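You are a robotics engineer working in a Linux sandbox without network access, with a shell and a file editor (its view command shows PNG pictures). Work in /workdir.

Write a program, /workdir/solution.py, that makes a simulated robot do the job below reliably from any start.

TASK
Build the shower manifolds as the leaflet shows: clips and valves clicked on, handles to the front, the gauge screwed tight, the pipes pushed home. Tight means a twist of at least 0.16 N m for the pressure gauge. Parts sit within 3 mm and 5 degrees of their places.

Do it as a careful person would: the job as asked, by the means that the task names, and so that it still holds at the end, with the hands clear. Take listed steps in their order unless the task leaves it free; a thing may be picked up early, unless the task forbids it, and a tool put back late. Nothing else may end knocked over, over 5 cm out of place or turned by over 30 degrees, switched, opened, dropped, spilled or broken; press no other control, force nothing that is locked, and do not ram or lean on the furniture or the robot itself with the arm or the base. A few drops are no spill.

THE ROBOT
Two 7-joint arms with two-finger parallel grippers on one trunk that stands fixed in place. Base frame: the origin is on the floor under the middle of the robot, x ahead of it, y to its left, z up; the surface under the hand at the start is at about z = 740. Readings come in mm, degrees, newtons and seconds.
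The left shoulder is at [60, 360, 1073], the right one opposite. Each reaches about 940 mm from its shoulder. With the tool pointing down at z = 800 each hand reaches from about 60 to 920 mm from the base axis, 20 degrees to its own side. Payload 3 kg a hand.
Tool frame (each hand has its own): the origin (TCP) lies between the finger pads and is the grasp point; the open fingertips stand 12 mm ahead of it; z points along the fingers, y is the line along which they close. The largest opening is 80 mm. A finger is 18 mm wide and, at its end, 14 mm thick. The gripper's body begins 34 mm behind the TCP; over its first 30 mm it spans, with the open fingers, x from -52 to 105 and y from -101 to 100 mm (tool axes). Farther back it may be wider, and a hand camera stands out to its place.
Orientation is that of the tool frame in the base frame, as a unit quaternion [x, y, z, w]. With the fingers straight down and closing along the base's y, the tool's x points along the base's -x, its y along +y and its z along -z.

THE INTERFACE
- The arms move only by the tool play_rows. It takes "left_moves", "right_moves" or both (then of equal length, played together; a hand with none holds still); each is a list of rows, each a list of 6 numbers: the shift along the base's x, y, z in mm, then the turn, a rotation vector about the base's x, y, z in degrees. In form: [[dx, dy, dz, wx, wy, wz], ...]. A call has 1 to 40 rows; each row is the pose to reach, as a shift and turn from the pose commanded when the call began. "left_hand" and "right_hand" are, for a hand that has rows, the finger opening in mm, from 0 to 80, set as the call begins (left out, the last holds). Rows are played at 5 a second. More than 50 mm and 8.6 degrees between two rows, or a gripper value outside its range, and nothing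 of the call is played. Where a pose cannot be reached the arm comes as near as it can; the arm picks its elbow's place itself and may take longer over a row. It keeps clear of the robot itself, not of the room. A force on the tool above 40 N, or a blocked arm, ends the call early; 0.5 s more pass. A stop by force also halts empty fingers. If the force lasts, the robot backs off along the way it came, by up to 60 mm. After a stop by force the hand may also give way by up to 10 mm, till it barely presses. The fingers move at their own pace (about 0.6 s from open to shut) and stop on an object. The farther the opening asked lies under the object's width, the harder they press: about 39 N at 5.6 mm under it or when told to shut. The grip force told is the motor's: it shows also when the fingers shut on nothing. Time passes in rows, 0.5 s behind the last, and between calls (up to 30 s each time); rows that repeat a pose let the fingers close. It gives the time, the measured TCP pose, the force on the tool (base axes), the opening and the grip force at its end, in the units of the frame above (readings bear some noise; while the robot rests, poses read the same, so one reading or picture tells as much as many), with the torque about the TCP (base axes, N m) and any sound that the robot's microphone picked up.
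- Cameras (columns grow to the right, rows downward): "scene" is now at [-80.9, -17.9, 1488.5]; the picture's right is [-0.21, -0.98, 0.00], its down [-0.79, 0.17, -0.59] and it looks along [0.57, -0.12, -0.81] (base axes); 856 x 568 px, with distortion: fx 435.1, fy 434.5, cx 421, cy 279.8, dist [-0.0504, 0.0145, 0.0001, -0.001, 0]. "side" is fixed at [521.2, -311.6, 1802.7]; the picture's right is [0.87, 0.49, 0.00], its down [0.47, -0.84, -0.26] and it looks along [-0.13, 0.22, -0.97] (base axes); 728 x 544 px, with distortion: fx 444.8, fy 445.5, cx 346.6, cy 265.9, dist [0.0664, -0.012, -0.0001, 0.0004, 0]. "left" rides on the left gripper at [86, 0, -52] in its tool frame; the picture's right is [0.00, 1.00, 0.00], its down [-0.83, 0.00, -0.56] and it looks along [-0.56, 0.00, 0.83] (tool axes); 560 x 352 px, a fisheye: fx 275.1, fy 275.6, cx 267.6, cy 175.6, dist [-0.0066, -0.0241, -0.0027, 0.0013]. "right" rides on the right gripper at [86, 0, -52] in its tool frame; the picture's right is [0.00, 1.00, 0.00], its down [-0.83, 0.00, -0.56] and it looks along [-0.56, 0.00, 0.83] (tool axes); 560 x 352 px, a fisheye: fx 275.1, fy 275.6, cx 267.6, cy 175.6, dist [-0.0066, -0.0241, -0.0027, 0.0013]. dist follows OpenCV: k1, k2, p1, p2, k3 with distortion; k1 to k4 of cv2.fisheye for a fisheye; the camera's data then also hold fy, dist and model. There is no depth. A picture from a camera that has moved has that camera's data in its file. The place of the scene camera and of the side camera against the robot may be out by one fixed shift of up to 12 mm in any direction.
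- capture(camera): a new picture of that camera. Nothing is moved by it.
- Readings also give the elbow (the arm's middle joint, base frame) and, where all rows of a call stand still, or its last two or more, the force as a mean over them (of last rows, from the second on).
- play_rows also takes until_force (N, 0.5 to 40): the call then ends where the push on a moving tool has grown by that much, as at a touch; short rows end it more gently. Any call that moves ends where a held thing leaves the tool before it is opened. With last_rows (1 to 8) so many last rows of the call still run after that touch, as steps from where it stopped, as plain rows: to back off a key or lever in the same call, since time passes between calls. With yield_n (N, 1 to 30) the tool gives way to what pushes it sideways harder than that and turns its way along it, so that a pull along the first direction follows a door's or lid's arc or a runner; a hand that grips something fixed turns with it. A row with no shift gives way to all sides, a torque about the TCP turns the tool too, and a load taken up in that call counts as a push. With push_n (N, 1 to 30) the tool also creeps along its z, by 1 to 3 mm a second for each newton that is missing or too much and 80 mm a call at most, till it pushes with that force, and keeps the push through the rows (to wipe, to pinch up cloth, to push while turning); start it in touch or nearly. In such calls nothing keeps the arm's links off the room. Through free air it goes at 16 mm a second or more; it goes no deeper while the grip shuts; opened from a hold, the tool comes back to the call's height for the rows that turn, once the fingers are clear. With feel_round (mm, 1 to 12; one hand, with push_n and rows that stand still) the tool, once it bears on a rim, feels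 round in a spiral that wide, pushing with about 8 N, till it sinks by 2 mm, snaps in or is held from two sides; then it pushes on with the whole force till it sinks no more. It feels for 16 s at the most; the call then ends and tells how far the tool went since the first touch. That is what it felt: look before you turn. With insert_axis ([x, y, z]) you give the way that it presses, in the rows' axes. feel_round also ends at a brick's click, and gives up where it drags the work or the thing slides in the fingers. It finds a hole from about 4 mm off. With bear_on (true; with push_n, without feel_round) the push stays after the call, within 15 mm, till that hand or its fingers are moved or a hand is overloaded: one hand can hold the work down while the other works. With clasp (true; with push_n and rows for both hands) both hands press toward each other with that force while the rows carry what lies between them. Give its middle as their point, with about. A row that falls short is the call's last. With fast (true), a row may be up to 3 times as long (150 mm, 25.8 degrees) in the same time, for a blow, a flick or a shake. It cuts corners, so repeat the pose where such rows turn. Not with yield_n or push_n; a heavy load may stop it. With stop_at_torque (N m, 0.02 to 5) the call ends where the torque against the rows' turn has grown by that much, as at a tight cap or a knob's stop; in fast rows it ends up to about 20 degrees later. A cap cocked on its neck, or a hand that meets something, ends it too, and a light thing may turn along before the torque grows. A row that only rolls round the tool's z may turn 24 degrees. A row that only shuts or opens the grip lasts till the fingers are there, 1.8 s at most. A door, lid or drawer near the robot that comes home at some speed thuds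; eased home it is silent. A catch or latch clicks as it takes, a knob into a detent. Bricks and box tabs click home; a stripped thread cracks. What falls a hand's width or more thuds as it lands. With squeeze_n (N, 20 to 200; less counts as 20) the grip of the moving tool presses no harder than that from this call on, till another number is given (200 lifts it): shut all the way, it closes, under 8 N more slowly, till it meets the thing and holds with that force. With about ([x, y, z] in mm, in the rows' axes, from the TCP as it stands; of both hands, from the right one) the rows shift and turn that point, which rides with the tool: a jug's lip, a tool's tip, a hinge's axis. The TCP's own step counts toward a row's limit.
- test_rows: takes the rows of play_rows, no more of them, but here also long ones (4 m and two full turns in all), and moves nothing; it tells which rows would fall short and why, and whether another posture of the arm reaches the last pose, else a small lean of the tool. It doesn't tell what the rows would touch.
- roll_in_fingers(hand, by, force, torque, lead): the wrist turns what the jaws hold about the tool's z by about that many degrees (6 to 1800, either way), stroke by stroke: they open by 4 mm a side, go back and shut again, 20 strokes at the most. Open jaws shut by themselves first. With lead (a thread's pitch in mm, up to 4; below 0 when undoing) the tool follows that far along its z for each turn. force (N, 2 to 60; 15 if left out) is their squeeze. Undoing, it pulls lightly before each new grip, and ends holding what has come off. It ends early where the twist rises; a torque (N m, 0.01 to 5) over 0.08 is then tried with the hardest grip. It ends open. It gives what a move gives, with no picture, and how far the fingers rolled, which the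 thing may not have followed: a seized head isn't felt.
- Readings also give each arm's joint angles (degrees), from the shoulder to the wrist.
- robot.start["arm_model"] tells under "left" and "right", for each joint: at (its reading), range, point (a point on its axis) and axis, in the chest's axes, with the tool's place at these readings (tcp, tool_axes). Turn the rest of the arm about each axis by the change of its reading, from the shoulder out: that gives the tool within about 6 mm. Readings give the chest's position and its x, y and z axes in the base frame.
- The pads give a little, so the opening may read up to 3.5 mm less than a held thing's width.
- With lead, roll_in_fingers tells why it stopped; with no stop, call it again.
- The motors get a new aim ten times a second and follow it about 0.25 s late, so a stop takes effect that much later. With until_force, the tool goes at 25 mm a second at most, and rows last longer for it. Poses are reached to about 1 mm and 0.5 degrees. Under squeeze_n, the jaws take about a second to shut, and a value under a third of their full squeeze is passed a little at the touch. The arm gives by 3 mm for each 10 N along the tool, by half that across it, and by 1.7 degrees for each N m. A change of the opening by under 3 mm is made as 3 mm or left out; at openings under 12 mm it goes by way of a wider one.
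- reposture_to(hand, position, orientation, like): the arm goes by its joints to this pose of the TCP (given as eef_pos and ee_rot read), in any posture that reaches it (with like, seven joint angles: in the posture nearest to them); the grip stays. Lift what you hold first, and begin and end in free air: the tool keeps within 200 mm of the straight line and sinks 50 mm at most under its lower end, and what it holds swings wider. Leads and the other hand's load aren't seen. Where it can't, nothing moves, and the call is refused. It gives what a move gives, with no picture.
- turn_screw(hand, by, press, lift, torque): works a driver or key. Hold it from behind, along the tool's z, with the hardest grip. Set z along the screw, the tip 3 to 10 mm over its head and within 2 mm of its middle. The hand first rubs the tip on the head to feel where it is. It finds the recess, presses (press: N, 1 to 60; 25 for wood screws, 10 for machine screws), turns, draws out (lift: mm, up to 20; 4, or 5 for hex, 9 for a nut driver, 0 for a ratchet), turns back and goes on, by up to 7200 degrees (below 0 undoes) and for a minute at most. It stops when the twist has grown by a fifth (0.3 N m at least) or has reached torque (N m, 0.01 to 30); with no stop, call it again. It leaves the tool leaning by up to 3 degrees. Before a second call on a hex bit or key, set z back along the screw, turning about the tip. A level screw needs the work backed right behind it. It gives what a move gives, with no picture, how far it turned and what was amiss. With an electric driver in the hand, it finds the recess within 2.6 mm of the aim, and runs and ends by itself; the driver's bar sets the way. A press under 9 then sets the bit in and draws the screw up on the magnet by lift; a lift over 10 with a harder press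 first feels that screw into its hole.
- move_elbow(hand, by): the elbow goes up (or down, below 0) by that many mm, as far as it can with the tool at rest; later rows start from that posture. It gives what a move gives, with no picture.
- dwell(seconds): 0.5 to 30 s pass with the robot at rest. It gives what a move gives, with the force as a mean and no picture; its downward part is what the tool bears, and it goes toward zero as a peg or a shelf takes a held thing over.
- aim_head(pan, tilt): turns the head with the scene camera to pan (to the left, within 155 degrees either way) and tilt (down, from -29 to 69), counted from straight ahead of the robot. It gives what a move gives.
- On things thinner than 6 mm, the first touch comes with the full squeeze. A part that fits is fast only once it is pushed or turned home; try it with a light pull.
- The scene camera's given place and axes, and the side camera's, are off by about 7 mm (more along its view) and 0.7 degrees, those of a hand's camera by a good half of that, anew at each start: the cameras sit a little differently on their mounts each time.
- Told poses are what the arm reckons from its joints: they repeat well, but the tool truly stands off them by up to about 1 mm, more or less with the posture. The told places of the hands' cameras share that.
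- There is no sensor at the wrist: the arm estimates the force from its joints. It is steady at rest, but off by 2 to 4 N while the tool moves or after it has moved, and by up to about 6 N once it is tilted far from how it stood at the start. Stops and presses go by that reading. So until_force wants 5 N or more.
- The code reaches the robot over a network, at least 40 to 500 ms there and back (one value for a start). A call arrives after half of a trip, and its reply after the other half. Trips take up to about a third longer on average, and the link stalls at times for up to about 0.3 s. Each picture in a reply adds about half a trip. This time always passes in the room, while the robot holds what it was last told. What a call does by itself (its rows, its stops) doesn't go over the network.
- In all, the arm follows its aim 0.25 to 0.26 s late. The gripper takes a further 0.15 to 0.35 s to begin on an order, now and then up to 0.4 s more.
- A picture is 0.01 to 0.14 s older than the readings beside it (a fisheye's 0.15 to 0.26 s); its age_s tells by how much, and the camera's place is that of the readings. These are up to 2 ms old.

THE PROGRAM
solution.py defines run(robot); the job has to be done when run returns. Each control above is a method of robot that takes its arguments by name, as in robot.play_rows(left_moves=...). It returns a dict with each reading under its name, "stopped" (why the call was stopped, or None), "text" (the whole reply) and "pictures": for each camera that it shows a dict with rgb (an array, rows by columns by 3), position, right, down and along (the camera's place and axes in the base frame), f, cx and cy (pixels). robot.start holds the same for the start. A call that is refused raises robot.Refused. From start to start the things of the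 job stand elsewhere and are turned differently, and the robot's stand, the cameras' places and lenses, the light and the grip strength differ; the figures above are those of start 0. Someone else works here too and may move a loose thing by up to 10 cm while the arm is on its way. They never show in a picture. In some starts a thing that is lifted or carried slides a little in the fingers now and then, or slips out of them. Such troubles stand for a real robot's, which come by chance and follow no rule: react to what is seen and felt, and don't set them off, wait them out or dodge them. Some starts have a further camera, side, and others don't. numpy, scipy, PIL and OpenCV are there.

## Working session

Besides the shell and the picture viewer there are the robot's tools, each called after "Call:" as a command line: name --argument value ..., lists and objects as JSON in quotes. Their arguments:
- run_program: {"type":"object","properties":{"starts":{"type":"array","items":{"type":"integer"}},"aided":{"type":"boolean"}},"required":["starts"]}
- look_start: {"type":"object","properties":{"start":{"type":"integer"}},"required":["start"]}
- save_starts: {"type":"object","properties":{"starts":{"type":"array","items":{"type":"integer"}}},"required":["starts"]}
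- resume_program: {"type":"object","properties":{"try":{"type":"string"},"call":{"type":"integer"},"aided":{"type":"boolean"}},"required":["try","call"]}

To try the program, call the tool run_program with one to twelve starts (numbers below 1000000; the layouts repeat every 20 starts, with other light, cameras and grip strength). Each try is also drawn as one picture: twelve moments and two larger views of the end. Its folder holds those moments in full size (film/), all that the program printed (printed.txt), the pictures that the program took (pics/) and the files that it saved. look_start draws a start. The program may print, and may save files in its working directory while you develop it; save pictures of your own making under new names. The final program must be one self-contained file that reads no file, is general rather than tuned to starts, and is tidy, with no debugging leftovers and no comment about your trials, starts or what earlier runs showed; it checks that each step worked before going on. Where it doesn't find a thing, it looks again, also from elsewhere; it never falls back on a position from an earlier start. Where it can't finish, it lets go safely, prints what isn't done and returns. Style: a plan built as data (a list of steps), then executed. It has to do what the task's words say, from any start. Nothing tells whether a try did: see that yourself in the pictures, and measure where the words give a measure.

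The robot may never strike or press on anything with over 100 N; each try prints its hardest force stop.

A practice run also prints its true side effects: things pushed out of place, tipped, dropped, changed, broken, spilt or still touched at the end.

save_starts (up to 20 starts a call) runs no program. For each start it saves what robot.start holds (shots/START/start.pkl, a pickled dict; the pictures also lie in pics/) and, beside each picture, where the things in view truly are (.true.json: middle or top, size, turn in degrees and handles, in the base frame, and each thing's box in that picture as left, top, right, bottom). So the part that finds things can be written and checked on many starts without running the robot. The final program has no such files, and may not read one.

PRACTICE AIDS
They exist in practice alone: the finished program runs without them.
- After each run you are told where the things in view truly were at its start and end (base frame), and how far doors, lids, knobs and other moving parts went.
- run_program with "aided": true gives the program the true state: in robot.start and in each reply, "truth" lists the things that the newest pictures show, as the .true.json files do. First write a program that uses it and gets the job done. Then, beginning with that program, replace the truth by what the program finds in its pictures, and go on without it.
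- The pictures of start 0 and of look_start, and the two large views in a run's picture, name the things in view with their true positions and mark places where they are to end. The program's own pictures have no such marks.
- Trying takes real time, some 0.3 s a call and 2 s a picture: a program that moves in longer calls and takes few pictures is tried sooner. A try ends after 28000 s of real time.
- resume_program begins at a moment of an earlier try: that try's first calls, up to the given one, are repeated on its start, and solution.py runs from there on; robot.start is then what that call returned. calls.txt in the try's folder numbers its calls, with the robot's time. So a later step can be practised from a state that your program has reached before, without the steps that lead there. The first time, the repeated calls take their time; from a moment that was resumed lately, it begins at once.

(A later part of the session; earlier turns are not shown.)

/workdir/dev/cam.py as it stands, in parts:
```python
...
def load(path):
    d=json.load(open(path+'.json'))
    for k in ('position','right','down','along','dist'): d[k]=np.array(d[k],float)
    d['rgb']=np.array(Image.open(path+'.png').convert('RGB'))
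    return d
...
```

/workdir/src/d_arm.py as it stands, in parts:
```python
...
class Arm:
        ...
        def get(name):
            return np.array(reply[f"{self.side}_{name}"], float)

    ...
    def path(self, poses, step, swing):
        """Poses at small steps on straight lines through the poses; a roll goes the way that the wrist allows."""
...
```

```bash
cd /workdir && wc -l src/*.py && cat src/k_mount.py
```

```text
   209 src/a_geom.py
   108 src/b_models.py
   185 src/c_vision.py
   225 src/d_arm.py
   317 src/e_find.py
   108 src/f_bench.py
   131 src/g_move.py
   106 src/h_survey.py
   278 src/i_hold.py
   212 src/j_handle.py
   276 src/k_mount.py
    59 src/z_plan.py
  2214 total
# ---------------------------------------------------------------- mounting

# How a part goes on: the height over its seat at which it meets the mouth, the push that sends it home, whether it clicks.
Joint = namedtuple("Joint", "mouth push clicks")
JOINTS = {"manifold": Joint(23, 0, False), "clip": Joint(13, 22, True), "gauge": Joint(10.9, 0, False),
          "valve": Joint(20, 26, True), "pipe": Joint(22, 15, False)}
STIFFNESS = 1.6
THREAD_PITCH = 1.5
TIGHT = 0.35
CHECK_VIEWS = ((200, 0, 10), (200, 70, 10))
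FINAL_VIEWS = ((280, 0, 5), (280, 60, 5), (280, -45, 5))


def find_seat(bench, step, views, others):
    """The step's seat as the views show the thing that carries it, and the share of that thing's borders that show."""
    base = bench.mounted.get(step.base)
    solids = base.solids if base else placed(PLATE, bench.plate)
    rest_of_them = [s for part in bench.parts(base) for s in part.solids] + (placed(PLATE[2:], bench.plate) if base else [])
    seat = bench.seat(step)

    def moved(x):
        return seat.nudged(vec(*x[:3], 0, 0, x[3]))

    def model(x):
        return [(view.pose, placed(solids, moved(x) @ seat.inv())) for view in views]

    x, share, _ = fit(model, (1.5, 1.5, 0.3, 0.15), views, rest_of_them + others, spans=(9, 5, 3, 2))
    log("  base", round(share, 2), _, x)  #DEV
    return moved(x), share


def line_up(crew, arm, step, guise):
    """Brings the held part over its seat. Gives the tool's pose at which it is home."""
    bench, part = crew.bench, arm.part
    for _ in range(3):
        crew.travel(arm, (bench.seat(step) @ guise @ arm.grip.inv()).shifted(33 * EZ))
        view = arm.look()
        slid = check_grip(arm, view, bench.solids())
        seat, share = find_seat(bench, step, [view], placed(part.shape, view.tool @ arm.grip))
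        tool = seat @ guise @ arm.grip.inv()
        if share < 0.3:
            raise Lost(f"the seat of the {step.name} is not as it was", seat.t)
        if tool.R[2, 2] > -0.8 or Space(bench, bench.obstacles()).room(outfit(tool, arm.opening + 6), ENOUGH) < 0:
            raise Trouble(f"the {part} has slid too far in the fingers")
        if not slid:
            break
    return tool


def enter(arm, tool, joint):
    """Lowers the held part into its mouth, feeling for it where it meets the rim. Tells whether it went in.

    A pipe is first given firm pushes, for the chamfer to lead it in: feeling round may turn the valve under it.
    """
    def is_in():
        return arm.pose.t[2] - tool.t[2] < joint.mouth - 2.2

    touched = arm.move(tool.shifted(27 * EZ), tool.shifted(-9 * EZ), step=3, until_force=7)
    log("  touch", round(arm.pose.t[2] - tool.t[2], 1))  #DEV
    if not touched or arm.pose.t[2] < tool.t[2] - 5:
        return False
    for _ in range(2):
        if arm.part.kind == "pipe" and not is_in():
            arm.move(tool.shifted(-9 * EZ), step=2, until_force=joint.push + 2)
            log("  firmer", round(arm.pose.t[2] - tool.t[2], 1))  #DEV
    if is_in():
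        return True
    clicks = arm.clicks
    arm.move(push_n=11, feel_round=3, insert_axis=[0, 0, -1], rest=3)
    if arm.clicks > clicks:
        return True
    went_in, aside = is_in(), (arm.pose.t - tool.t) * vec(1, 1, 0)
    log("  felt", arm.pose.t - tool.t)  #DEV
    arm.move(arm.goal.shifted(10 / STIFFNESS * EZ), step=3)
    arm.aim = arm.reading
    if went_in:
        arm.move(Pose((*(tool.t + aside / 2)[:2], arm.pose.t[2]), tool.R))
    return went_in


def push(arm, force, travel):
    """Pushes straight down with the force; what is pushed may go down by that travel."""
    arm.move(arm.goal.shifted(-(travel + force / STIFFNESS + 5) * EZ), step=2, until_force=force, rest=0)


def screw_tight(arm):
    """Turns the held part down its thread until a fresh grip meets the full twist at once."""
    arm.part = None
    for _ in range(6):
        arm.read(arm.robot.roll_in_fingers(hand=arm.side, by=1800, force=15, torque=TIGHT, lead=THREAD_PITCH))
        arm.aim = arm.reading
        note_move(arm, "roll")  #DEV
        if "twist" in (arm.reply["stopped"] or "") and abs(arm.reply["fingers rolled"]) < 60:
            return True
    return False


def stance_on(crew, part, holds):
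    """The best way for a hand to get at a mounted part in one of the holds, or None."""
    stances = Planner(crew, part).best([Stance(arm, part.pose, hold) for arm in crew.arms.values() for hold in holds])
    return stances[0][1] if stances else None


def pressing_holds(part):
    return from_above((0, 0, POINTS[part.kind][:, 2].max() + 12), 0, range(0, 360, 30))


def press_on(crew, part):
    """Presses a part home with the shut fingertips. Gives the arm that did it."""
    stance = stance_on(crew, part, pressing_holds(part))
    if stance is None:
        raise Trouble(f"no hand can press on the {part}")
    arm, tool = stance.arm, part.pose @ stance.hold.tool
    crew.travel(arm, tool.shifted(25 * EZ), opening=0)
    arm.move(tool.shifted(-9 * EZ), step=3, until_force=7)
    push(arm, JOINTS[part.kind].push + 4, 6)
    arm.withdraw(45 * EZ)
    return arm


def reclick(crew):
    """Where a clip was heard to pop, presses the clips again, the nearest first, until it has clicked."""
    clips = [part for part in crew.bench.mounted.values() if part.kind == "clip"]
    for arm in crew.arms.values():
        for clip in sorted(clips, key=lambda part: np.linalg.norm(part.middle - arm.pose.t)):
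            if arm.pops > 0 and stance_on(crew, clip, pressing_holds(clip)):
                before = sum(each.clicks for each in crew.arms.values())
                press_on(crew, clip)
                arm.pops -= sum(each.clicks for each in crew.arms.values()) - before
        if arm.pops > 0:
            print("not sure: something popped, and no clip has clicked again")
        arm.pops = 0


def adjust(crew, part, pose):
    """Grips a mounted part and slides or turns it to the pose. Gives the arm that did it, or None if there is no room."""
    holds = from_above((-140, 0, 14), 21.8, (0, 180)) if part.kind == "manifold" else MOUNTING_HOLDS[part.kind]
    stance = stance_on(crew, part, holds)
    if stance is None:
        return None
    arm, _, hold = stance
    tool = part.pose @ hold.tool
    crew.travel(arm, hover(part, tool), opening=hold.opening)
    arm.look()
    close_in(arm, part, hover(part, tool), tool)
    arm.take(part, hold)
    arm.move(pose @ hold.tool, step=1, swing=1.5, rest=2, until_force=18)
    arm.release()
    arm.withdraw(hover(part, tool).t - tool.t)
    part.pose = pose
    return arm


def take_off_pipe(crew, part):
    """Makes room about a mounted part: the nearest pipe is put by, and its step is to be done again."""
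    pipes = [other for other in crew.bench.mounted.values() if other.kind == "pipe"]
    pipe = min(pipes, key=lambda other: np.linalg.norm(other.middle - part.middle), default=None)
    way = pipe and Planner(crew, pipe).aside()
    if not way:
        raise Trouble(f"no hand can set the {part} right")
    if pick(crew, pipe, way.start):
        set_down(crew, way.end)


def measure(crew, part, views):
    """How a mounted part sits: its pose against its seat, and the share of its borders that show."""
    bench = crew.bench
    seat, _ = find_seat(bench, part.step, views, [])
    spin = 0 if part.kind in FREE_TURNING else 4
    pose, share = locate(part, views, bench.solids(part), shift=2.5, lift=4, lean=1.5, spin=spin, reach=9)
    off = min((seat.inv() @ pose @ guise for guise in GUISES[part.kind]), key=lambda p: p.gap(Pose())[1])
    log("  sits", part.step.name, round(share, 2), off.t, rotvec(off.R))  #DEV
    return off, share


def fault(part, off, slack=1.0):
    """What is wrong with a part that sits like this, or None."""
    sideways, yaw = np.hypot(*off.t[:2]), 0 if part.kind in FREE_TURNING else abs(heading(off.R[:, 0]))
    if sideways > 6 or off.t[2] > JOINTS[part.kind].mouth - 3 or angle(off.R[:, 2], EZ) > (2.5 if part.kind == "manifold" else 7):
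        return "off"
    if off.t[2] > 3 and part.kind != "manifold":
        return "high"
    if (part.kind == "manifold" and abs(off.t[0]) > 1.7 * slack) or (part.kind == "valve" and yaw > 2.7 * slack):
        return "askew"
    return None


def confirm(crew, part, views, home=True):
    """Checks in the views that the part sits in its place, and mends what it can."""
    bench, step = crew.bench, part.step
    for _ in range(6):
        off, share = measure(crew, part, views)
        if share < 0.5 or fault(part, off):
            views = crew.look_round(crew.nearest(part.middle), part.middle, CHECK_VIEWS) or views
            off, share = measure(crew, part, views)
        wrong, seat = fault(part, off), bench.seat(step)
        if share < 0.35 or wrong == "off" or (wrong and part.kind == "gauge"):
            crew.forget(part)
            raise Lost(f"the {step.name} does not sit in its place", seat.t)
        part.pose = seat @ level((off.t[0] * (part.kind == "manifold"), 0, 0), heading(off.R[:, 0]) * (part.kind == "valve"))
        if wrong == "high" or not home:
            views, home = [press_on(crew, part).look()], True
        elif wrong and (arm := adjust(crew, part, seat)):
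            views = [arm.look()]
        elif fault(part, off, slack=1.45):
            take_off_pipe(crew, part)
        else:
            return
    print(f"not sure: the {step.name} could not be set quite right")


def mount(crew, step):
    """Fetches a part, puts it on its seat and checks it."""
    bench, joint = crew.bench, JOINTS[step.sort[0]]
    if step.name in bench.mounted:
        part = bench.mounted[step.name]
        return confirm(crew, part, crew.look_round(crew.nearest(part.middle), part.middle, CHECK_VIEWS), not joint.clicks)
    arm, pose, _ = fetch(crew, step)
    part, clicks, guise = arm.part, arm.clicks, bench.seat(step).inv() @ pose
    for _ in range(3):
        tool = line_up(crew, arm, step, guise)
        if enter(arm, tool, joint):
            break
        arm.withdraw((tool.t[2] + 33 - arm.pose.t[2]) * EZ)
        base = bench.mounted.get(step.base)
        if part.kind == "pipe" and fault(base, measure(crew, base, [arm.look()])[0]) == "askew":
            crew.done.discard(step.base)
            raise Trouble(f"the {step.base} has turned")
    else:
        raise Trouble(f"the {part} does not go onto its seat")
    sank_freely = arm.pose.t[2] - tool.t[2] < 4
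    if joint.push:
        push(arm, joint.push, arm.pose.t[2] - tool.t[2])
        log("  pushed", round(arm.pose.t[2] - tool.t[2], 1), arm.clicks - clicks)  #DEV
    if part.kind == "valve" and sank_freely and arm.clicks == clicks:
        arm.withdraw(40 * EZ)
        arm.grip, arm.hold = arm.grip @ END_FOR_END, Hold(END_FOR_END @ arm.hold.tool, arm.hold.width)
        raise Trouble(f"the {part} is upside down")
    tight = part.kind != "gauge" or screw_tight(arm)
    arm.release()
    arm.withdraw(45 * EZ)
    if not tight:
        raise Lost("the gauge does not come tight", tool.t)
    part.pose, part.step, bench.mounted[step.name] = bench.seat(step), step, part
    confirm(crew, part, [arm.look()], arm.clicks > clicks or not joint.clicks)


def inspect(crew, _step):
    """Looks the whole work over once more."""
    bench = crew.bench
    views = crew.look_round(crew.nearest(bench.plate.t), bench.plate((0, 0, 60)), FINAL_VIEWS)
    for part in (part for part in list(bench.mounted.values()) if part.step):
        off, share = measure(crew, part, views)
        if share < 0.35 or fault(part, off):
            confirm(crew, part, views)


def recover(crew, trouble):
    """Empties the hands and finds the parts again after a trouble."""
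    if crew.sought:
        crew.failed.append(crew.sought)
    for arm in crew.arms.values():
        if arm.part:
            put_away(crew, arm)
    if isinstance(trouble, Lost):
        take_stock(crew, trouble.where)


def clear_hands(crew, _step):
    for arm in crew.arms.values():
        if arm.part:
            put_away(crew, arm)
    for arm in crew.arms.values():
        crew.park(arm)
```

```bash
cd /workdir && cat src/z_plan.py src/b_models.py; cat dev/final.sh dev/mk.sh
```

```text
# ---------------------------------------------------------------- the plan

class Step:
    """One thing to do; for a part to mount also its sort, the step that it sits on (None: the plate) and its seat there."""

    def __init__(self, action, name, sort=None, base=None, seat=None):
        self.action, self.name, self.sort, self.base, self.seat = action, name, sort, base, seat


ROWS = {"red": "hot", "blue": "cold"}
PORTS = [("red", 1), ("red", 2), ("blue", 1), ("blue", 2), ("blue", 3)]

PLAN = [
    Step(survey, "survey"),
    *[Step(mount, f"{row} manifold", ("manifold", colour), None, level((ROW_X[colour], 0, SEAT_Z), -90))
      for colour, row in ROWS.items()],
    *[Step(mount, f"{row} {end} clip", ("clip", "white"), None, Pose((ROW_X[colour], y, SEAT_Z + 0.8)))
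      for end, y in zip(("left", "right"), CRADLE_Y) for colour, row in reversed(ROWS.items())],
    Step(mount, "gauge", ("gauge", "black"), "hot manifold", Pose((PITCH, 0, PORT_Z + 1.1))),
    *[Step(mount, f"{colour} valve {n}", ("valve", colour), f"{ROWS[colour]} manifold", level(((n - 2) * PITCH, 0, PORT_Z), 90))
      for colour, n in PORTS],
    Step(inspect, "check before the pipes"),
    *[Step(mount, f"{colour} pipe {n}", ("pipe", colour), f"{colour} valve {n}", Pose((0, 0, 42.5))) for colour, n in PORTS],
    Step(inspect, "final check"),
    Step(clear_hands, "clearing the hands"),
]
ATTEMPTS = 8


def run(robot):
    crew, failures, trouble = Crew(robot), Counter(), None
    crew = dev_start(robot)  #DEV

    def remaining():
        return [step for step in PLAN if step.name not in crew.done]

    while remaining() and max(failures.values(), default=0) < ATTEMPTS:
        step = remaining()[0]
        try:
            if trouble is None:
                dev_step(crew, step)  #DEV
                step.action(crew, step)
                reclick(crew)
                crew.done.add(step.name)
            elif step.action is not survey:
                recover(crew, trouble)
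            trouble = None
        except (Trouble, robot.Refused) as error:
            print(f"{step.name}: {error}")
            log("!! TROUBLE", step.name, error)  #DEV
            failures[step.name] += 1
            trouble = error
    if remaining():
        print("not done:", ", ".join(step.name for step in remaining()))
        try:
            if crew.bench:
                clear_hands(crew, None)
        except (Trouble, robot.Refused) as error:
            print(f"the hands are not clear: {error}")
# ---------------------------------------------------------------- the things

ROW_X = {"red": 55.0, "blue": -55.0}
CRADLE_Y = (92.0, -92.0)
SEAT_Z = 14.0
BAR = 24.0
PITCH = 55.0
PORT_Z = 28.0
STUB_TOP = 48.0
BOARD = 6.0
TRAY = vec(165, 115)
TRAY_HEIGHT = 12.0
RAIL = 8.0


def plate_solids():
    """Origin in the middle of the top face, x from the cold row to the hot row."""
    cradle = [box("black", (-12.65, 12.65), (-8.05, 8.05), (0, 13.75))]
    for a in (-1, 1):
        cradle.append(box("black", (a * 12.65, a * 20.4), (-8.05, 8.05), (0, 37)))
        cradle += [box("black", (a * 20.4, a * 26), (b * 8.6, b * 12.4), (0, 28.5)) for b in (-1, 1)]
    solids = [box("grey", (-109.7, 109.7), (-169.8, 169.8), (-0.5, 0)),
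              box("unseen", (-109.6, 109.6), (-169.7, 169.7), (-BOARD, -0.5))]
    for colour, x in ROW_X.items():
        solids.append(box(colour, (x - 30.1, x + 30.1), (124.9, 165.4), (0, 0.05)))
        for y in CRADLE_Y:
            solids += placed(cradle, Pose((x, y, 0)))
    return solids


def manifold_solids(colour):
    """Origin under the middle port, x from the coloured inlet to the closed end."""
    axis = (0, 0, BAR / 2)
    solids = [box("brass", (-104.5, 104.5), (-11.7, 11.7), (0.3, BAR - 0.3)), rod(colour, 10.9, (-157.7, -118), 0, axis),
              rod("unseen", 14.6, (-118, -104.5), 0, axis), rod("unseen", 14.6, (104.5, 117), 0, axis)]
    for x in (-PITCH / 2, PITCH / 2):
        solids.append(box(colour, (x - 9.2, x + 9.2), (-12, 12), (0.6, BAR)))
    for x in (-PITCH, 0, PITCH):
        solids.append(rod("brass", 11, (BAR - 0.3, PORT_Z), 2, (x, 0, 0)))
        stud = colour == "red" and x > 0
        solids.append(rod("brass", 5, (PORT_Z, 40), 2, (x, 0, 0)) if stud
                      else rod("copper", 7.3, (PORT_Z, STUB_TOP - 0.4), 2, (x, 0, 0)))
    return solids


def clip_solids(_colour):
    """Origin between the feet, x along the bridge."""
    legs = [box("pale", (s * 21.2, s * 25.9), (-7.3, 7.3), (0.3, 23.8)) for s in (-1, 1)]
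    return legs + [box("pale", (-25.3, 25.3), (-7.3, 7.3), (23.8, 29.7))]


def gauge_solids(colour):
    """Origin under the nut."""
    return [rod(colour, 24.8, (26, 45.8)), rod("white", 22.1, (45, 45.85)), rod("brass", 10.5, (0, 26))]


def valve_solids(colour, waist=31.0):
    """Origin in the lower mouth, the handle toward -x. The brass waist lies a little nearer to the lower end."""
    return [rod(colour, 12.75, (0.1, waist - 11)), rod(colour, 12.75, (waist + 11, 63.9)),
            rod("brass", 11.4, (waist - 11, waist + 11)), rod("brass", 3, (-18, -10), 0, (0, 0, waist)),
            box(colour, (-27, -17), (-4.25, 4.25), (waist - 16.2, waist + 16.2))]


END_FOR_END = Pose((0, 0, 64), turn(180 * EX))


def pipe_solids(colour):
    """Origin in the lower mouth."""
    return [rod(colour, 7.75, (0, 90)), rod("hole", 5.3, (-0.05, 1)), rod("hole", 5.3, (89, 90.05))]


SOLIDS = {"manifold": manifold_solids, "clip": clip_solids, "gauge": gauge_solids,
          "valve": valve_solids, "pipe": pipe_solids}
POINTS = {kind: surface_points(solids("red"), 3.5) for kind, solids in SOLIDS.items()}
PLATE = plate_solids()
PLATE_POINTS = surface_points([s for s in PLATE if s.colour == "black"], 3.0)

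# ---------------------------------------------------------------- the hand

CAMERA = Pose((86, 0, -52), Rotation.from_matrix([[0, -0.8268, -0.5625], [1, 0, 0], [0, -0.5625, 0.8268]]).as_matrix())


def pad_solids(opening):
    """The finger ends as the hand's camera sees them."""
    solids = []
    for s in (-1, 1):
        def across(a, b):
            return s * (opening / 2 + a), s * (opening / 2 + b)

        solids += [box("black", (-10.1, 9), across(0.6, 8.9), (-5.6, 8.6)),
                   box("white", (-10.1, 9), across(8.9, 13.8), (-5.6, 8.6)),
                   box("unseen", (-10, 8), across(-1, 1.5), (-6, 11)),
                   box("unseen", (-10, 10), across(10.5, 30), (-40, -7))]
    return solids


def hand_solids(opening, pad=0.0):
    """Fingers (the first four), body, camera and wrist, as room that the hand takes up."""
    solids = []
    for s in (-1, 1):
        o = opening / 2
        solids += [box("hand", (-9.5 - pad, 9.5 + pad), (s * (o - pad), s * (o + 14 + pad)), (-9 - pad, 11.5)),
                   box("hand", (-10.5, 10.5), (s * (o + 6), s * (o + 26)), (-34, -9))]
    return solids + [box("hand", (-22, 22), (-101, 101), (-100, -34)), box("hand", (-53, -22), (-20, 20), (-92, -46)),
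                     box("hand", (68, 106), (-17, 17), (-72, -34)), box("hand", (22, 75), (-7, 7), (-92, -58)),
                     rod("hand", 52, (-260, -100))]


#!/bin/bash
cd /workdir
cat src/*.py | grep -v '#DEV' > solution.py
python3 -m py_compile solution.py && wc -l solution.py
grep -nE '\blog\(|note_|dev_|truth' solution.py | grep -v 'np\.log'
python3 - <<'P'
import ast,re,collections
s=open('/workdir/solution.py').read(); t=ast.parse(s)
words=collections.Counter(re.findall(r'[A-Za-z_]\w*',s))
defs=set()
for n in ast.walk(t):
    if isinstance(n,(ast.FunctionDef,ast.ClassDef)): defs.add(n.name)
    if isinstance(n,ast.Name) and isinstance(n.ctx,ast.Store): defs.add(n.id)
print('once:',sorted(d for d in defs if words[d]==1))
st={n.attr for n in ast.walk(t) if isinstance(n,ast.Attribute) and isinstance(n.ctx,ast.Store)}
ld={n.attr for n in ast.walk(t) if isinstance(n,ast.Attribute) and isinstance(n.ctx,ast.Load)}
print('attrs never read:',st-ld)
for f in ast.walk(t):
    if isinstance(f,ast.FunctionDef):
        S={n.id for n in ast.walk(f) if isinstance(n,ast.Name) and isinstance(n.ctx,ast.Store)}|{a.arg for a in f.args.args}
        L={n.id for n in ast.walk(f) if isinstance(n,ast.Name) and isinstance(n.ctx,ast.Load)}
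        u={x for x in S-L if not x.startswith('_') and x!='self'}
        if u: print('unused in',f.name,u)
print('long:',[(i+1,len(l)) for i,l in enumerate(s.split('\n')) if len(l)>130])
P
#!/bin/bash
# mk.sh [experiment|-] [run checkpoint]: dev build;  STOP='step name' ends before that step
cd /workdir
{ cat src/[a-y]_*.py; cat dev/hooks.py; cat src/z_*.py; if [ -n "$1" ] && [ "$1" != "-" ]; then cat dev/$1.py; fi
if [ -n "$STOP" ]; then echo "_STOP='$STOP'"; fi
if [ -n "$2" ]; then echo "_RESUME='$(base64 -w0 runs/$2/ck_$3.bin)'"; grep "checkpoint $3 " runs/$2/log.txt >&2; fi; } > solution.py
python3 -m py_compile solution.py && wc -l solution.py
```

```bash
cd /workdir && ls runs | tail -25; ls runs/031_start315; grep -E 'sits (hot|cold) manifold|checkpoint' runs/031_start315/log.txt | head -50; cat dev/sum.sh
```

```text
027_start217
028_start217
029_start219
030_start300
030_start301
030_start302
030_start303
030_start304
030_start305
030_start306
030_start307
030_start308
030_start309
031_start310
031_start311
031_start312
031_start313
031_start314
031_start315
031_start316
031_start317
031_start318
031_start319
stub
tmp
calls.txt
ck_1.bin
ck_10.bin
ck_11.bin
ck_12.bin
ck_13.bin
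ck_14.bin
ck_15.bin
ck_16.bin
ck_17.bin
ck_18.bin
ck_19.bin
ck_2.bin
ck_20.bin
ck_21.bin
ck_3.bin
ck_4.bin
ck_5.bin
ck_6.bin
ck_7.bin
ck_8.bin
ck_9.bin
film
film.png
log.txt
p001.pkl
p002.pkl
p003.pkl
p004.pkl
p005.pkl
p006.pkl
p007.pkl
p008.pkl
p009.pkl
p010.pkl
p011.pkl
p012.pkl
p013.pkl
p014.pkl
p015.pkl
p016.pkl
p017.pkl
p018.pkl
p019.pkl
p020.pkl
p021.pkl
p022.pkl
p023.pkl
p024.pkl
p025.pkl
p026.pkl
p027.pkl
p028.pkl
p029.pkl
p030.pkl
p031.pkl
p032.pkl
p033.pkl
p034.pkl
p035.pkl
p036.pkl
p037.pkl
p038.pkl
p039.pkl
p040.pkl
p041.pkl
p042.pkl
p043.pkl
p044.pkl
p045.pkl
p046.pkl
p047.pkl
p048.pkl
p049.pkl
p050.pkl
p051.pkl
p052.pkl
p053.pkl
p054.pkl
p055.pkl
p056.pkl
p057.pkl
p058.pkl
p059.pkl
p060.pkl
p061.pkl
p062.pkl
p063.pkl
p064.pkl
p065.pkl
p066.pkl
p067.pkl
p068.pkl
p069.pkl
p070.pkl
p071.pkl
p072.pkl
p073.pkl
p074.pkl
p075.pkl
p076.pkl
p077.pkl
p078.pkl
p079.pkl
p080.pkl
p081.pkl
p082.pkl
p083.pkl
p084.pkl
p085.pkl
p086.pkl
p087.pkl
p088.pkl
pics
printed.txt
solution.py
== checkpoint 1 call 0 picture 0 real 0 cpu 0
== checkpoint 2 call 61 picture 19 real 124 cpu 11
  sits hot manifold 0.75 [ 1.3  0.4 -0.5] [ 0.2 -0.3 -0. ]
== checkpoint 3 call 74 picture 22 real 163 cpu 13
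  sits cold manifold 0.8 [ 1.5  0.  -0.4] [ 0.1 -0.6 -0.2]
== checkpoint 4 call 87 picture 25 real 201 cpu 14
== checkpoint 5 call 101 picture 28 real 232 cpu 15
== checkpoint 6 call 127 picture 33 real 324 cpu 16
== checkpoint 7 call 143 picture 36 real 389 cpu 17
== checkpoint 8 call 181 picture 43 real 525 cpu 20
== checkpoint 9 call 197 picture 46 real 732 cpu 21
== checkpoint 10 call 211 picture 49 real 767 cpu 22
== checkpoint 11 call 225 picture 52 real 807 cpu 23
== checkpoint 12 call 239 picture 55 real 851 cpu 23
== checkpoint 13 call 253 picture 58 real 893 cpu 24
== checkpoint 14 call 285 picture 65 real 993 cpu 25
  sits hot manifold 0.82 [-1.3  0.6 -0.7] [1.  0.4 0.4]
  sits cold manifold 0.85 [ 1.2  0.6 -1. ] [ 0.6  0.6 -0. ]
== checkpoint 15 call 296 picture 68 real 1017 cpu 28
== checkpoint 16 call 316 picture 73 real 1078 cpu 28
== checkpoint 17 call 330 picture 76 real 1125 cpu 29
== checkpoint 18 call 344 picture 79 real 1167 cpu 29
== checkpoint 19 call 358 picture 82 real 1215 cpu 29
== checkpoint 20 call 373 picture 85 real 1276 cpu 30
  sits hot manifold 0.81 [-1.5  0.8 -1. ] [1.1 0.5 0.5]
  sits cold manifold 0.89 [ 1.   0.7 -0.3] [1.1 0.2 0. ]
== checkpoint 21 call 382 picture 88 real 1294 cpu 33
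#!/bin/bash
# sum.sh NNN: one line per start: gauge rolls, gauge fit, counts
for r in /workdir/runs/$1_start*; do L=$r/log.txt
echo "$(basename $r) rolls $(grep -oE "fingers rolled: [-0-9]+|stopped: the twist" $L | sed 's/fingers rolled: //; s/stopped: the twist/T/' | tr '\n' ' ')| $(grep 'sits gauge' $L | tail -1 | tr -s ' ' | cut -c12-50) | felt $(grep -c '^  felt' $L) firmer $(grep -c '^  firmer' $L) aside $(grep -c ASIDE $L) meet $(grep -c '^  meet' $L) pop $(grep -c 'heard.*pop' $L) thud $(grep -c 'heard.*thud' $L) repost $(grep -c "'reposture'" $L) $(grep checkpoint $L | tail -1 | grep -oE 'real.*')"
done
```

```bash
cd /workdir && cat src/c_vision.py
```

```text
# ---------------------------------------------------------------- pictures

class View:
    """A picture with its camera's pose (x right, y down, z along)."""

    def __init__(self, picture, mount=None):
        self.picture = picture
        self.rgb = np.asarray(picture["rgb"], np.float32)
        self.fisheye = picture.get("model") == "fisheye"
        self.focal = vec(picture["f"], picture.get("fy", picture["f"]))
        self.centre = vec(picture["cx"], picture["cy"])
        self.k = np.concatenate([np.asarray(picture.get("dist", []), float), np.zeros(5)])
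        axes = np.array([picture["right"], picture["down"], picture["along"]], float).T
        self.told = Pose(picture["position"], Rotation.from_matrix(axes).as_matrix())
        self.pose = self.told if mount is None else self.told @ mount
        self.tool, self.blockers, self.maps = None, [], {}

    def _bend(self, s):
        k = self.k
        if self.fisheye:
            return 1 + s * (k[0] + s * (k[1] + s * (k[2] + s * k[3])))
        return 1 + s * (k[0] + s * (k[1] + s * k[4]))

    def project(self, points, pose=None):
        c = (pose or self.pose).inv()(points)
        r = np.hypot(c[..., 0], c[..., 1]) + 1e-9
        a = np.minimum(np.arctan2(r, c[..., 2]), 1.35 if self.fisheye else 1.0)
        a = a if self.fisheye else np.tan(a)
        return self.centre + self.focal * c[..., :2] * (a * self._bend(a * a) / r)[..., None]

    def rays(self, pixels):
        q = (np.asarray(pixels, float) - self.centre) / self.focal
        r = np.linalg.norm(q, axis=-1) + 1e-9
        a = r
        for _ in range(8):
            a = r / self._bend(np.minimum(a * a, 2.0))
        a = a if self.fisheye else np.arctan(a)
        return np.concatenate([q * (np.sin(a) / r)[..., None], np.cos(a)[..., None]], -1) @ self.pose.R.T

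    def inside(self, pixels, margin=4):
        size = vec(self.rgb.shape[1], self.rgb.shape[0])
        ok = ((pixels > margin) & (pixels < size - 1 - margin)).all(-1)
        if self.fisheye:
            ok &= np.linalg.norm((pixels - self.centre) / self.focal, axis=-1) < 0.93
        return ok

    def sample(self, pixels, image=None):
        image = self.rgb if image is None else image
        flat = np.asarray(pixels, np.float32).reshape(-1, 2)
        grid = np.resize(flat, (len(flat) // 1000 + 1, 1000, 2))
        out = cv2.remap(image, grid, None, cv2.INTER_LINEAR, borderMode=cv2.BORDER_REPLICATE)
        return out.reshape((-1,) + image.shape[2:])[:len(flat)].reshape(pixels.shape[:-1] + image.shape[2:])


def likeness(colour, rgb):
    """Grows by about one from the usual surroundings to a thing of this colour."""
    r, g, b = rgb[..., 0], rgb[..., 1], rgb[..., 2]
    if colour == "red":
        return np.clip(((r - g - np.maximum(g - b, 0)) / (r + g + 12) - 0.12) / 0.2, 0, 1)
    if colour == "blue":
        return np.clip((b - r) / (b + r + 12), -0.05, 0.32) / 0.16
    if colour == "copper":
        return (r - g) / (r + g + 12) / 0.13
    if colour == "brass":
        return (r + g - 2 * b) / (r + g + 2 * b + 24) / 0.25
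    if colour in ("white", "grey"):
        return np.log(b + 10) / 0.4
    return -np.log(r + g + b + 30) / 0.45


def shade(rgb):
    """Brightness and warmth, in units of what tells a pale face from its surroundings."""
    return np.log(rgb + 15) @ np.float32([[1.33, 5], [1.33, 0], [1.33, -5]])


def contrast(inner, inside, outside):
    """How clearly pairs of samples show borders of these colours, from 0 to 1. A pale face may be lighter or darker."""
    step = np.zeros(inside.shape[:-1])
    for colour in set(inner):
        a, b = inside[inner == colour], outside[inner == colour]
        if colour == "pale":
            step[inner == colour] = np.linalg.norm(shade(a) - shade(b), axis=-1)
        else:
            step[inner == colour] = likeness(colour, a) - likeness(colour, b)
    return np.clip(step, 0, 1)


RANK = {"hole": 9, "red": 8, "blue": 8, "black": 7, "pale": 6, "white": 6, "copper": 5, "grey": 3, "brass": 2}
# Points on borders: the solid, the place on it and in the room, the pixel, the outward normal, the colour inside.
Borders = namedtuple("Borders", "index u points pixels normal inner")


def outline(view, solids, others, pose, step=3.5):
    """The borders of the solids' colours and pale faces that show to a camera at the pose."""
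    parts = []
    for i, s in enumerate(solids):
        if s.colour in RANK:
            u, tangent = s.edges(pose.t, step * np.linalg.norm(s.pose.t - pose.t) / view.focal[0])
            parts.append((np.full(len(u), i), u, s.pose(u * s.half), tangent))
    index, u, points, tangent = (np.concatenate(column) for column in zip(*parts))
    pixels = view.project(points, pose)
    along = view.project(points + 0.2 * tangent, pose) - pixels
    normal = unit(along)[:, ::-1] * vec(1, -1)
    offsets = vec(-2.2, -0.25, 0.25, 2.2)
    rays = view.rays(pixels[:, None] + offsets[:, None] * normal[:, None]) @ view.pose.R @ pose.R.T
    everything = solids + others
    depth, hit = (a.reshape(-1, 4) for a in cast(everything, pose.t, rays.reshape(-1, 3)))
    colours = np.array([s.colour for s in everything] + [""])[hit]
    rank = np.array([RANK.get(s.colour, 0.0) for s in everything] + [0.0])[hit]
    for i in np.unique(hit[colours == "pale"]):
        faces = everything[i].normals(pose.t + rays[hit == i] * depth[hit == i][:, None])
        rank[hit == i] += (faces @ vec(0.05, 0.11, 0.5)).round(3)
    same = (colours[:, :-1] == colours[:, 1:]) & (rank[:, :-1] == rank[:, 1:])
    flip = rank[:, 2] > rank[:, 1]
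    normal[flip] *= -1
    inner = np.where(flip, colours[:, 2], colours[:, 1])
    distance = np.linalg.norm(points - pose.t, axis=1)
    keep = view.inside(pixels) & ~same[:, 1] & (colours != "unseen").all(1)
    keep &= np.where(inner == "pale", np.where(flip, same[:, 2], same[:, 0]), same[:, 0] & same[:, 2])
    keep &= ((hit[:, 1] == index) | (hit[:, 2] == index)) & (depth[:, 1:3].min(1) > distance - 4)
    keep &= ~((hit >= len(solids)) & (depth < distance[:, None] - 4)).any(1)
    inner = np.where((inner == "white") & (colours == "grey").any(1), "pale", inner)
    return Borders(*(column[keep] for column in (index, u, points, pixels, normal, inner)))


def find_borders(view, pixels, normal, inner, span):
    """How far along each normal the border truly lies, and how clearly it shows."""
    t = np.arange(-span - 2.5, span + 2.51, 0.5)
    line = pixels[:, None] + t[:, None] * normal[:, None]
    side = normal[:, None, ::-1] * vec(1, -1)
    profile = (view.sample(line - side) + view.sample(line) + view.sample(line + side)) / 3
    step = contrast(inner, profile[:, 2:-8], profile[:, 8:-2])
    slope = np.linalg.norm(profile[:, 4:-6] - profile[:, 6:-4], axis=2)
    best = np.argmax(step * np.sqrt(slope) * np.exp(-0.5 * (t[5:-5] / span) ** 2), 1)
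    rows = np.arange(len(pixels))
    window = profile[rows[:, None], best[:, None] + np.arange(11)]
    change = window[:, :3].mean(1) - window[:, -3:].mean(1)
    fall = np.maximum(((window[:, :-1] - window[:, 1:]) * unit(change)[:, None]).sum(2), 0)
    fall = np.maximum(fall - 0.3 * fall.max(1, keepdims=True), 0)
    offset = t[5:-5][best] + fall @ (np.arange(10) * 0.5 - 2.25) / (fall.sum(1) + 1e-6)
    return offset, np.clip(step[rows, best] * 2 - 0.3, 0, 1) * np.clip(np.linalg.norm(change, axis=1) / 25, 0, 1)


def fit(model, sigma, views, others=(), spans=(8, 5, 3, 2, 2), bloom=0.0, start=None):
    """Fits parameters x (near zero, by sigma) so that the borders of model(x) meet those in the views.

    model(x) gives for each view the camera's pose and the solids; bloom is by how many pixels blur may swell or shrink them.
    Returns x, the share of the borders that were met, and their number.
    """
    sigma = np.asarray(sigma, float)
    free = np.flatnonzero(sigma > 0)
    x, share, count = np.zeros(len(sigma)) if start is None else np.array(start), 0.0, 0
    for span in spans:
        marks = []
        for view, (pose, solids) in zip(views, model(x)):
            index, u, points, pixels, normal, inner = outline(view, solids, list(others) + view.blockers, pose)
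            offset, weight = find_borders(view, pixels, normal, inner, span) if len(u) else (u[:, 0], u[:, 0])
            slack = np.maximum(1.1, 0.55 * view.focal[0] / np.linalg.norm(points - pose.t, axis=1))
            marks.append((index, u, pixels + offset[:, None] * normal, normal, weight, slack))
        weight, slack = (np.concatenate([mark[k] for mark in marks]) for k in (4, 5))
        if len(weight) < 8:
            return x, 0.0, 0

        def misses(y):
            out = []
            for view, (pose, solids), (index, u, target, normal, *_) in zip(views, model(y), marks):
                axes = np.array([s.pose.R * s.half for s in solids])[index]
                points = np.einsum("nij,nj->ni", axes, u) + np.array([s.pose.t for s in solids])[index]
                out.append(((view.project(points, pose) - target) * normal).sum(1))
            return np.concatenate(out)

        first = misses(x)
        J = np.stack([(misses(x + 0.02 * np.eye(len(x))[k]) - first) / 0.02 for k in free], 1)
        J, firmness = np.column_stack([J, np.ones(len(J))]), np.append(sigma[free], bloom + 1e-3) ** -2
        r = first
        for scale in np.geomspace(span, max(0.6, span / 5), 6):
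            w = weight / (1 + (r / scale) ** 2) ** 2 / 1.08
            H = J.T @ (J * w[:, None]) + np.diag(firmness)
            dx = -np.linalg.solve(H, J.T @ (w * first) + np.append(x[free], 0) * firmness)
            r = first + J @ dx
        x[free] += dx[:-1]
        share, count = float(np.mean((np.abs(r) < slack) & (weight > 0.25))), len(r)
    return x, share, count
```

```bash
cd /workdir && ls shots | head -30; python3 - <<'P'
import json
d=json.load(open('shots/0/pics/000_scene.true.json')) if __import__('os').path.exists('shots/0/pics/000_scene.true.json') else None
import glob
print(glob.glob('shots/0/**/*',recursive=True))
if d:
    for t in (d if isinstance(d,list) else d.get('things',d)):
        print(t)
P
```

```text
0
1
10
11
12
13
14
15
16
17
18
19
2
3
4
5
6
7
8
9
['shots/0/start.pkl', 'shots/0/pics', 'shots/0/pics/000_scene.png', 'shots/0/pics/000_left.json', 'shots/0/pics/000_left.png', 'shots/0/pics/000_side.true.json', 'shots/0/pics/000_scene.json', 'shots/0/pics/000_scene.true.json', 'shots/0/pics/000_right.true.json', 'shots/0/pics/000_right.png', 'shots/0/pics/000_left.true.json', 'shots/0/pics/000_side.json', 'shots/0/pics/000_right.json', 'shots/0/pics/000_side.png']
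{'name': 'hot manifold', 'centre': [460.0, 282.0, 785.0], 'size': [274.0, 29.0, 50.0], 'yaw': 1.0, 'tilt': 0, 'foot_top_z': [760.0, 810.0], 'box': [206, 239, 230, 360]}
{'name': 'red pipe tail', 'centre': [553.0, -386.0, 797.0], 'size': [15.0, 15.0, 90.0], 'yaw': -90.0, 'tilt': 0, 'foot_top_z': [752.0, 842.0], 'box': [522, 190, 537, 224]}
{'name': 'red pipe tail', 'centre': [553.0, -461.0, 797.0], 'size': [15.0, 15.0, 90.0], 'yaw': -90.0, 'tilt': 0, 'foot_top_z': [752.0, 842.0], 'box': [552, 185, 570, 219]}
{'name': 'cold manifold', 'centre': [461.0, 201.0, 785.0], 'size': [274.0, 29.0, 50.0], 'yaw': 1.0, 'tilt': 0, 'foot_top_z': [760.0, 810.0], 'box': [251, 233, 268, 352]}
{'name': 'blue pipe tail', 'centre': [478.0, -386.0, 797.0], 'size': [15.0, 15.0, 90.0], 'yaw': -90.0, 'tilt': 0, 'foot_top_z': [752.0, 842.0], 'box': [533, 213, 550, 248]}
{'name': 'blue pipe tail', 'centre': [478.0, -461.0, 797.0], 'size': [15.0, 15.0, 90.0], 'yaw': -90.0, 'tilt': 0, 'foot_top_z': [752.0, 842.0], 'box': [565, 208, 584, 243]}
{'name': 'blue pipe tail', 'centre': [479.0, -536.0, 797.0], 'size': [15.0, 15.0, 90.0], 'yaw': -90.0, 'tilt': 0, 'foot_top_z': [752.0, 842.0], 'box': [595, 204, 617, 238]}
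{'name': 'red push-fit valve', 'centre': [395.0, -387.0, 784.0], 'size': [25.0, 41.0, 64.0], 'yaw': -90.0, 'tilt': 0, 'foot_top_z': [752.0, 816.0], 'box': [543, 247, 563, 278]}
{'name': 'red push-fit valve', 'centre': [395.0, -462.0, 784.0], 'size': [25.0, 41.0, 64.0], 'yaw': -90.0, 'tilt': 0, 'foot_top_z': [752.0, 816.0], 'box': [576, 242, 599, 272]}
{'name': 'blue push-fit valve', 'centre': [315.0, -388.0, 784.0], 'size': [25.0, 41.0, 64.0], 'yaw': -90.0, 'tilt': 0, 'foot_top_z': [752.0, 816.0], 'box': [557, 279, 580, 310]}
{'name': 'blue push-fit valve', 'centre': [315.0, -463.0, 784.0], 'size': [25.0, 41.0, 64.0], 'yaw': -90.0, 'tilt': 0, 'foot_top_z': [752.0, 816.0], 'box': [592, 273, 617, 304]}
{'name': 'blue push-fit valve', 'centre': [316.0, -538.0, 784.0], 'size': [25.0, 41.0, 64.0], 'yaw': -90.0, 'tilt': 0, 'foot_top_z': [752.0, 816.0], 'box': [626, 266, 652, 298]}
{'name': 'saddle clip', 'centre': [347.0, 122.0, 767.0], 'size': [16.0, 51.0, 30.0], 'yaw': -89.0, 'tilt': 0, 'foot_top_z': [752.0, 782.0], 'box': [296, 316, 309, 349]}
{'name': 'saddle clip', 'centre': [427.0, 123.0, 767.0], 'size': [16.0, 51.0, 30.0], 'yaw': -89.0, 'tilt': 0, 'foot_top_z': [752.0, 782.0], 'box': [295, 282, 307, 313]}
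{'name': 'saddle clip', 'centre': [507.0, 124.0, 767.0], 'size': [16.0, 51.0, 30.0], 'yaw': -89.0, 'tilt': 0, 'foot_top_z': [752.0, 782.0], 'box': [293, 252, 305, 281]}
{'name': 'saddle clip', 'centre': [599.0, 136.0, 760.0], 'size': [16.0, 51.0, 30.0], 'yaw': -123.0, 'tilt': 90, 'foot_top_z': [752.0, 768.0], 'box': [282, 225, 303, 248]}
```

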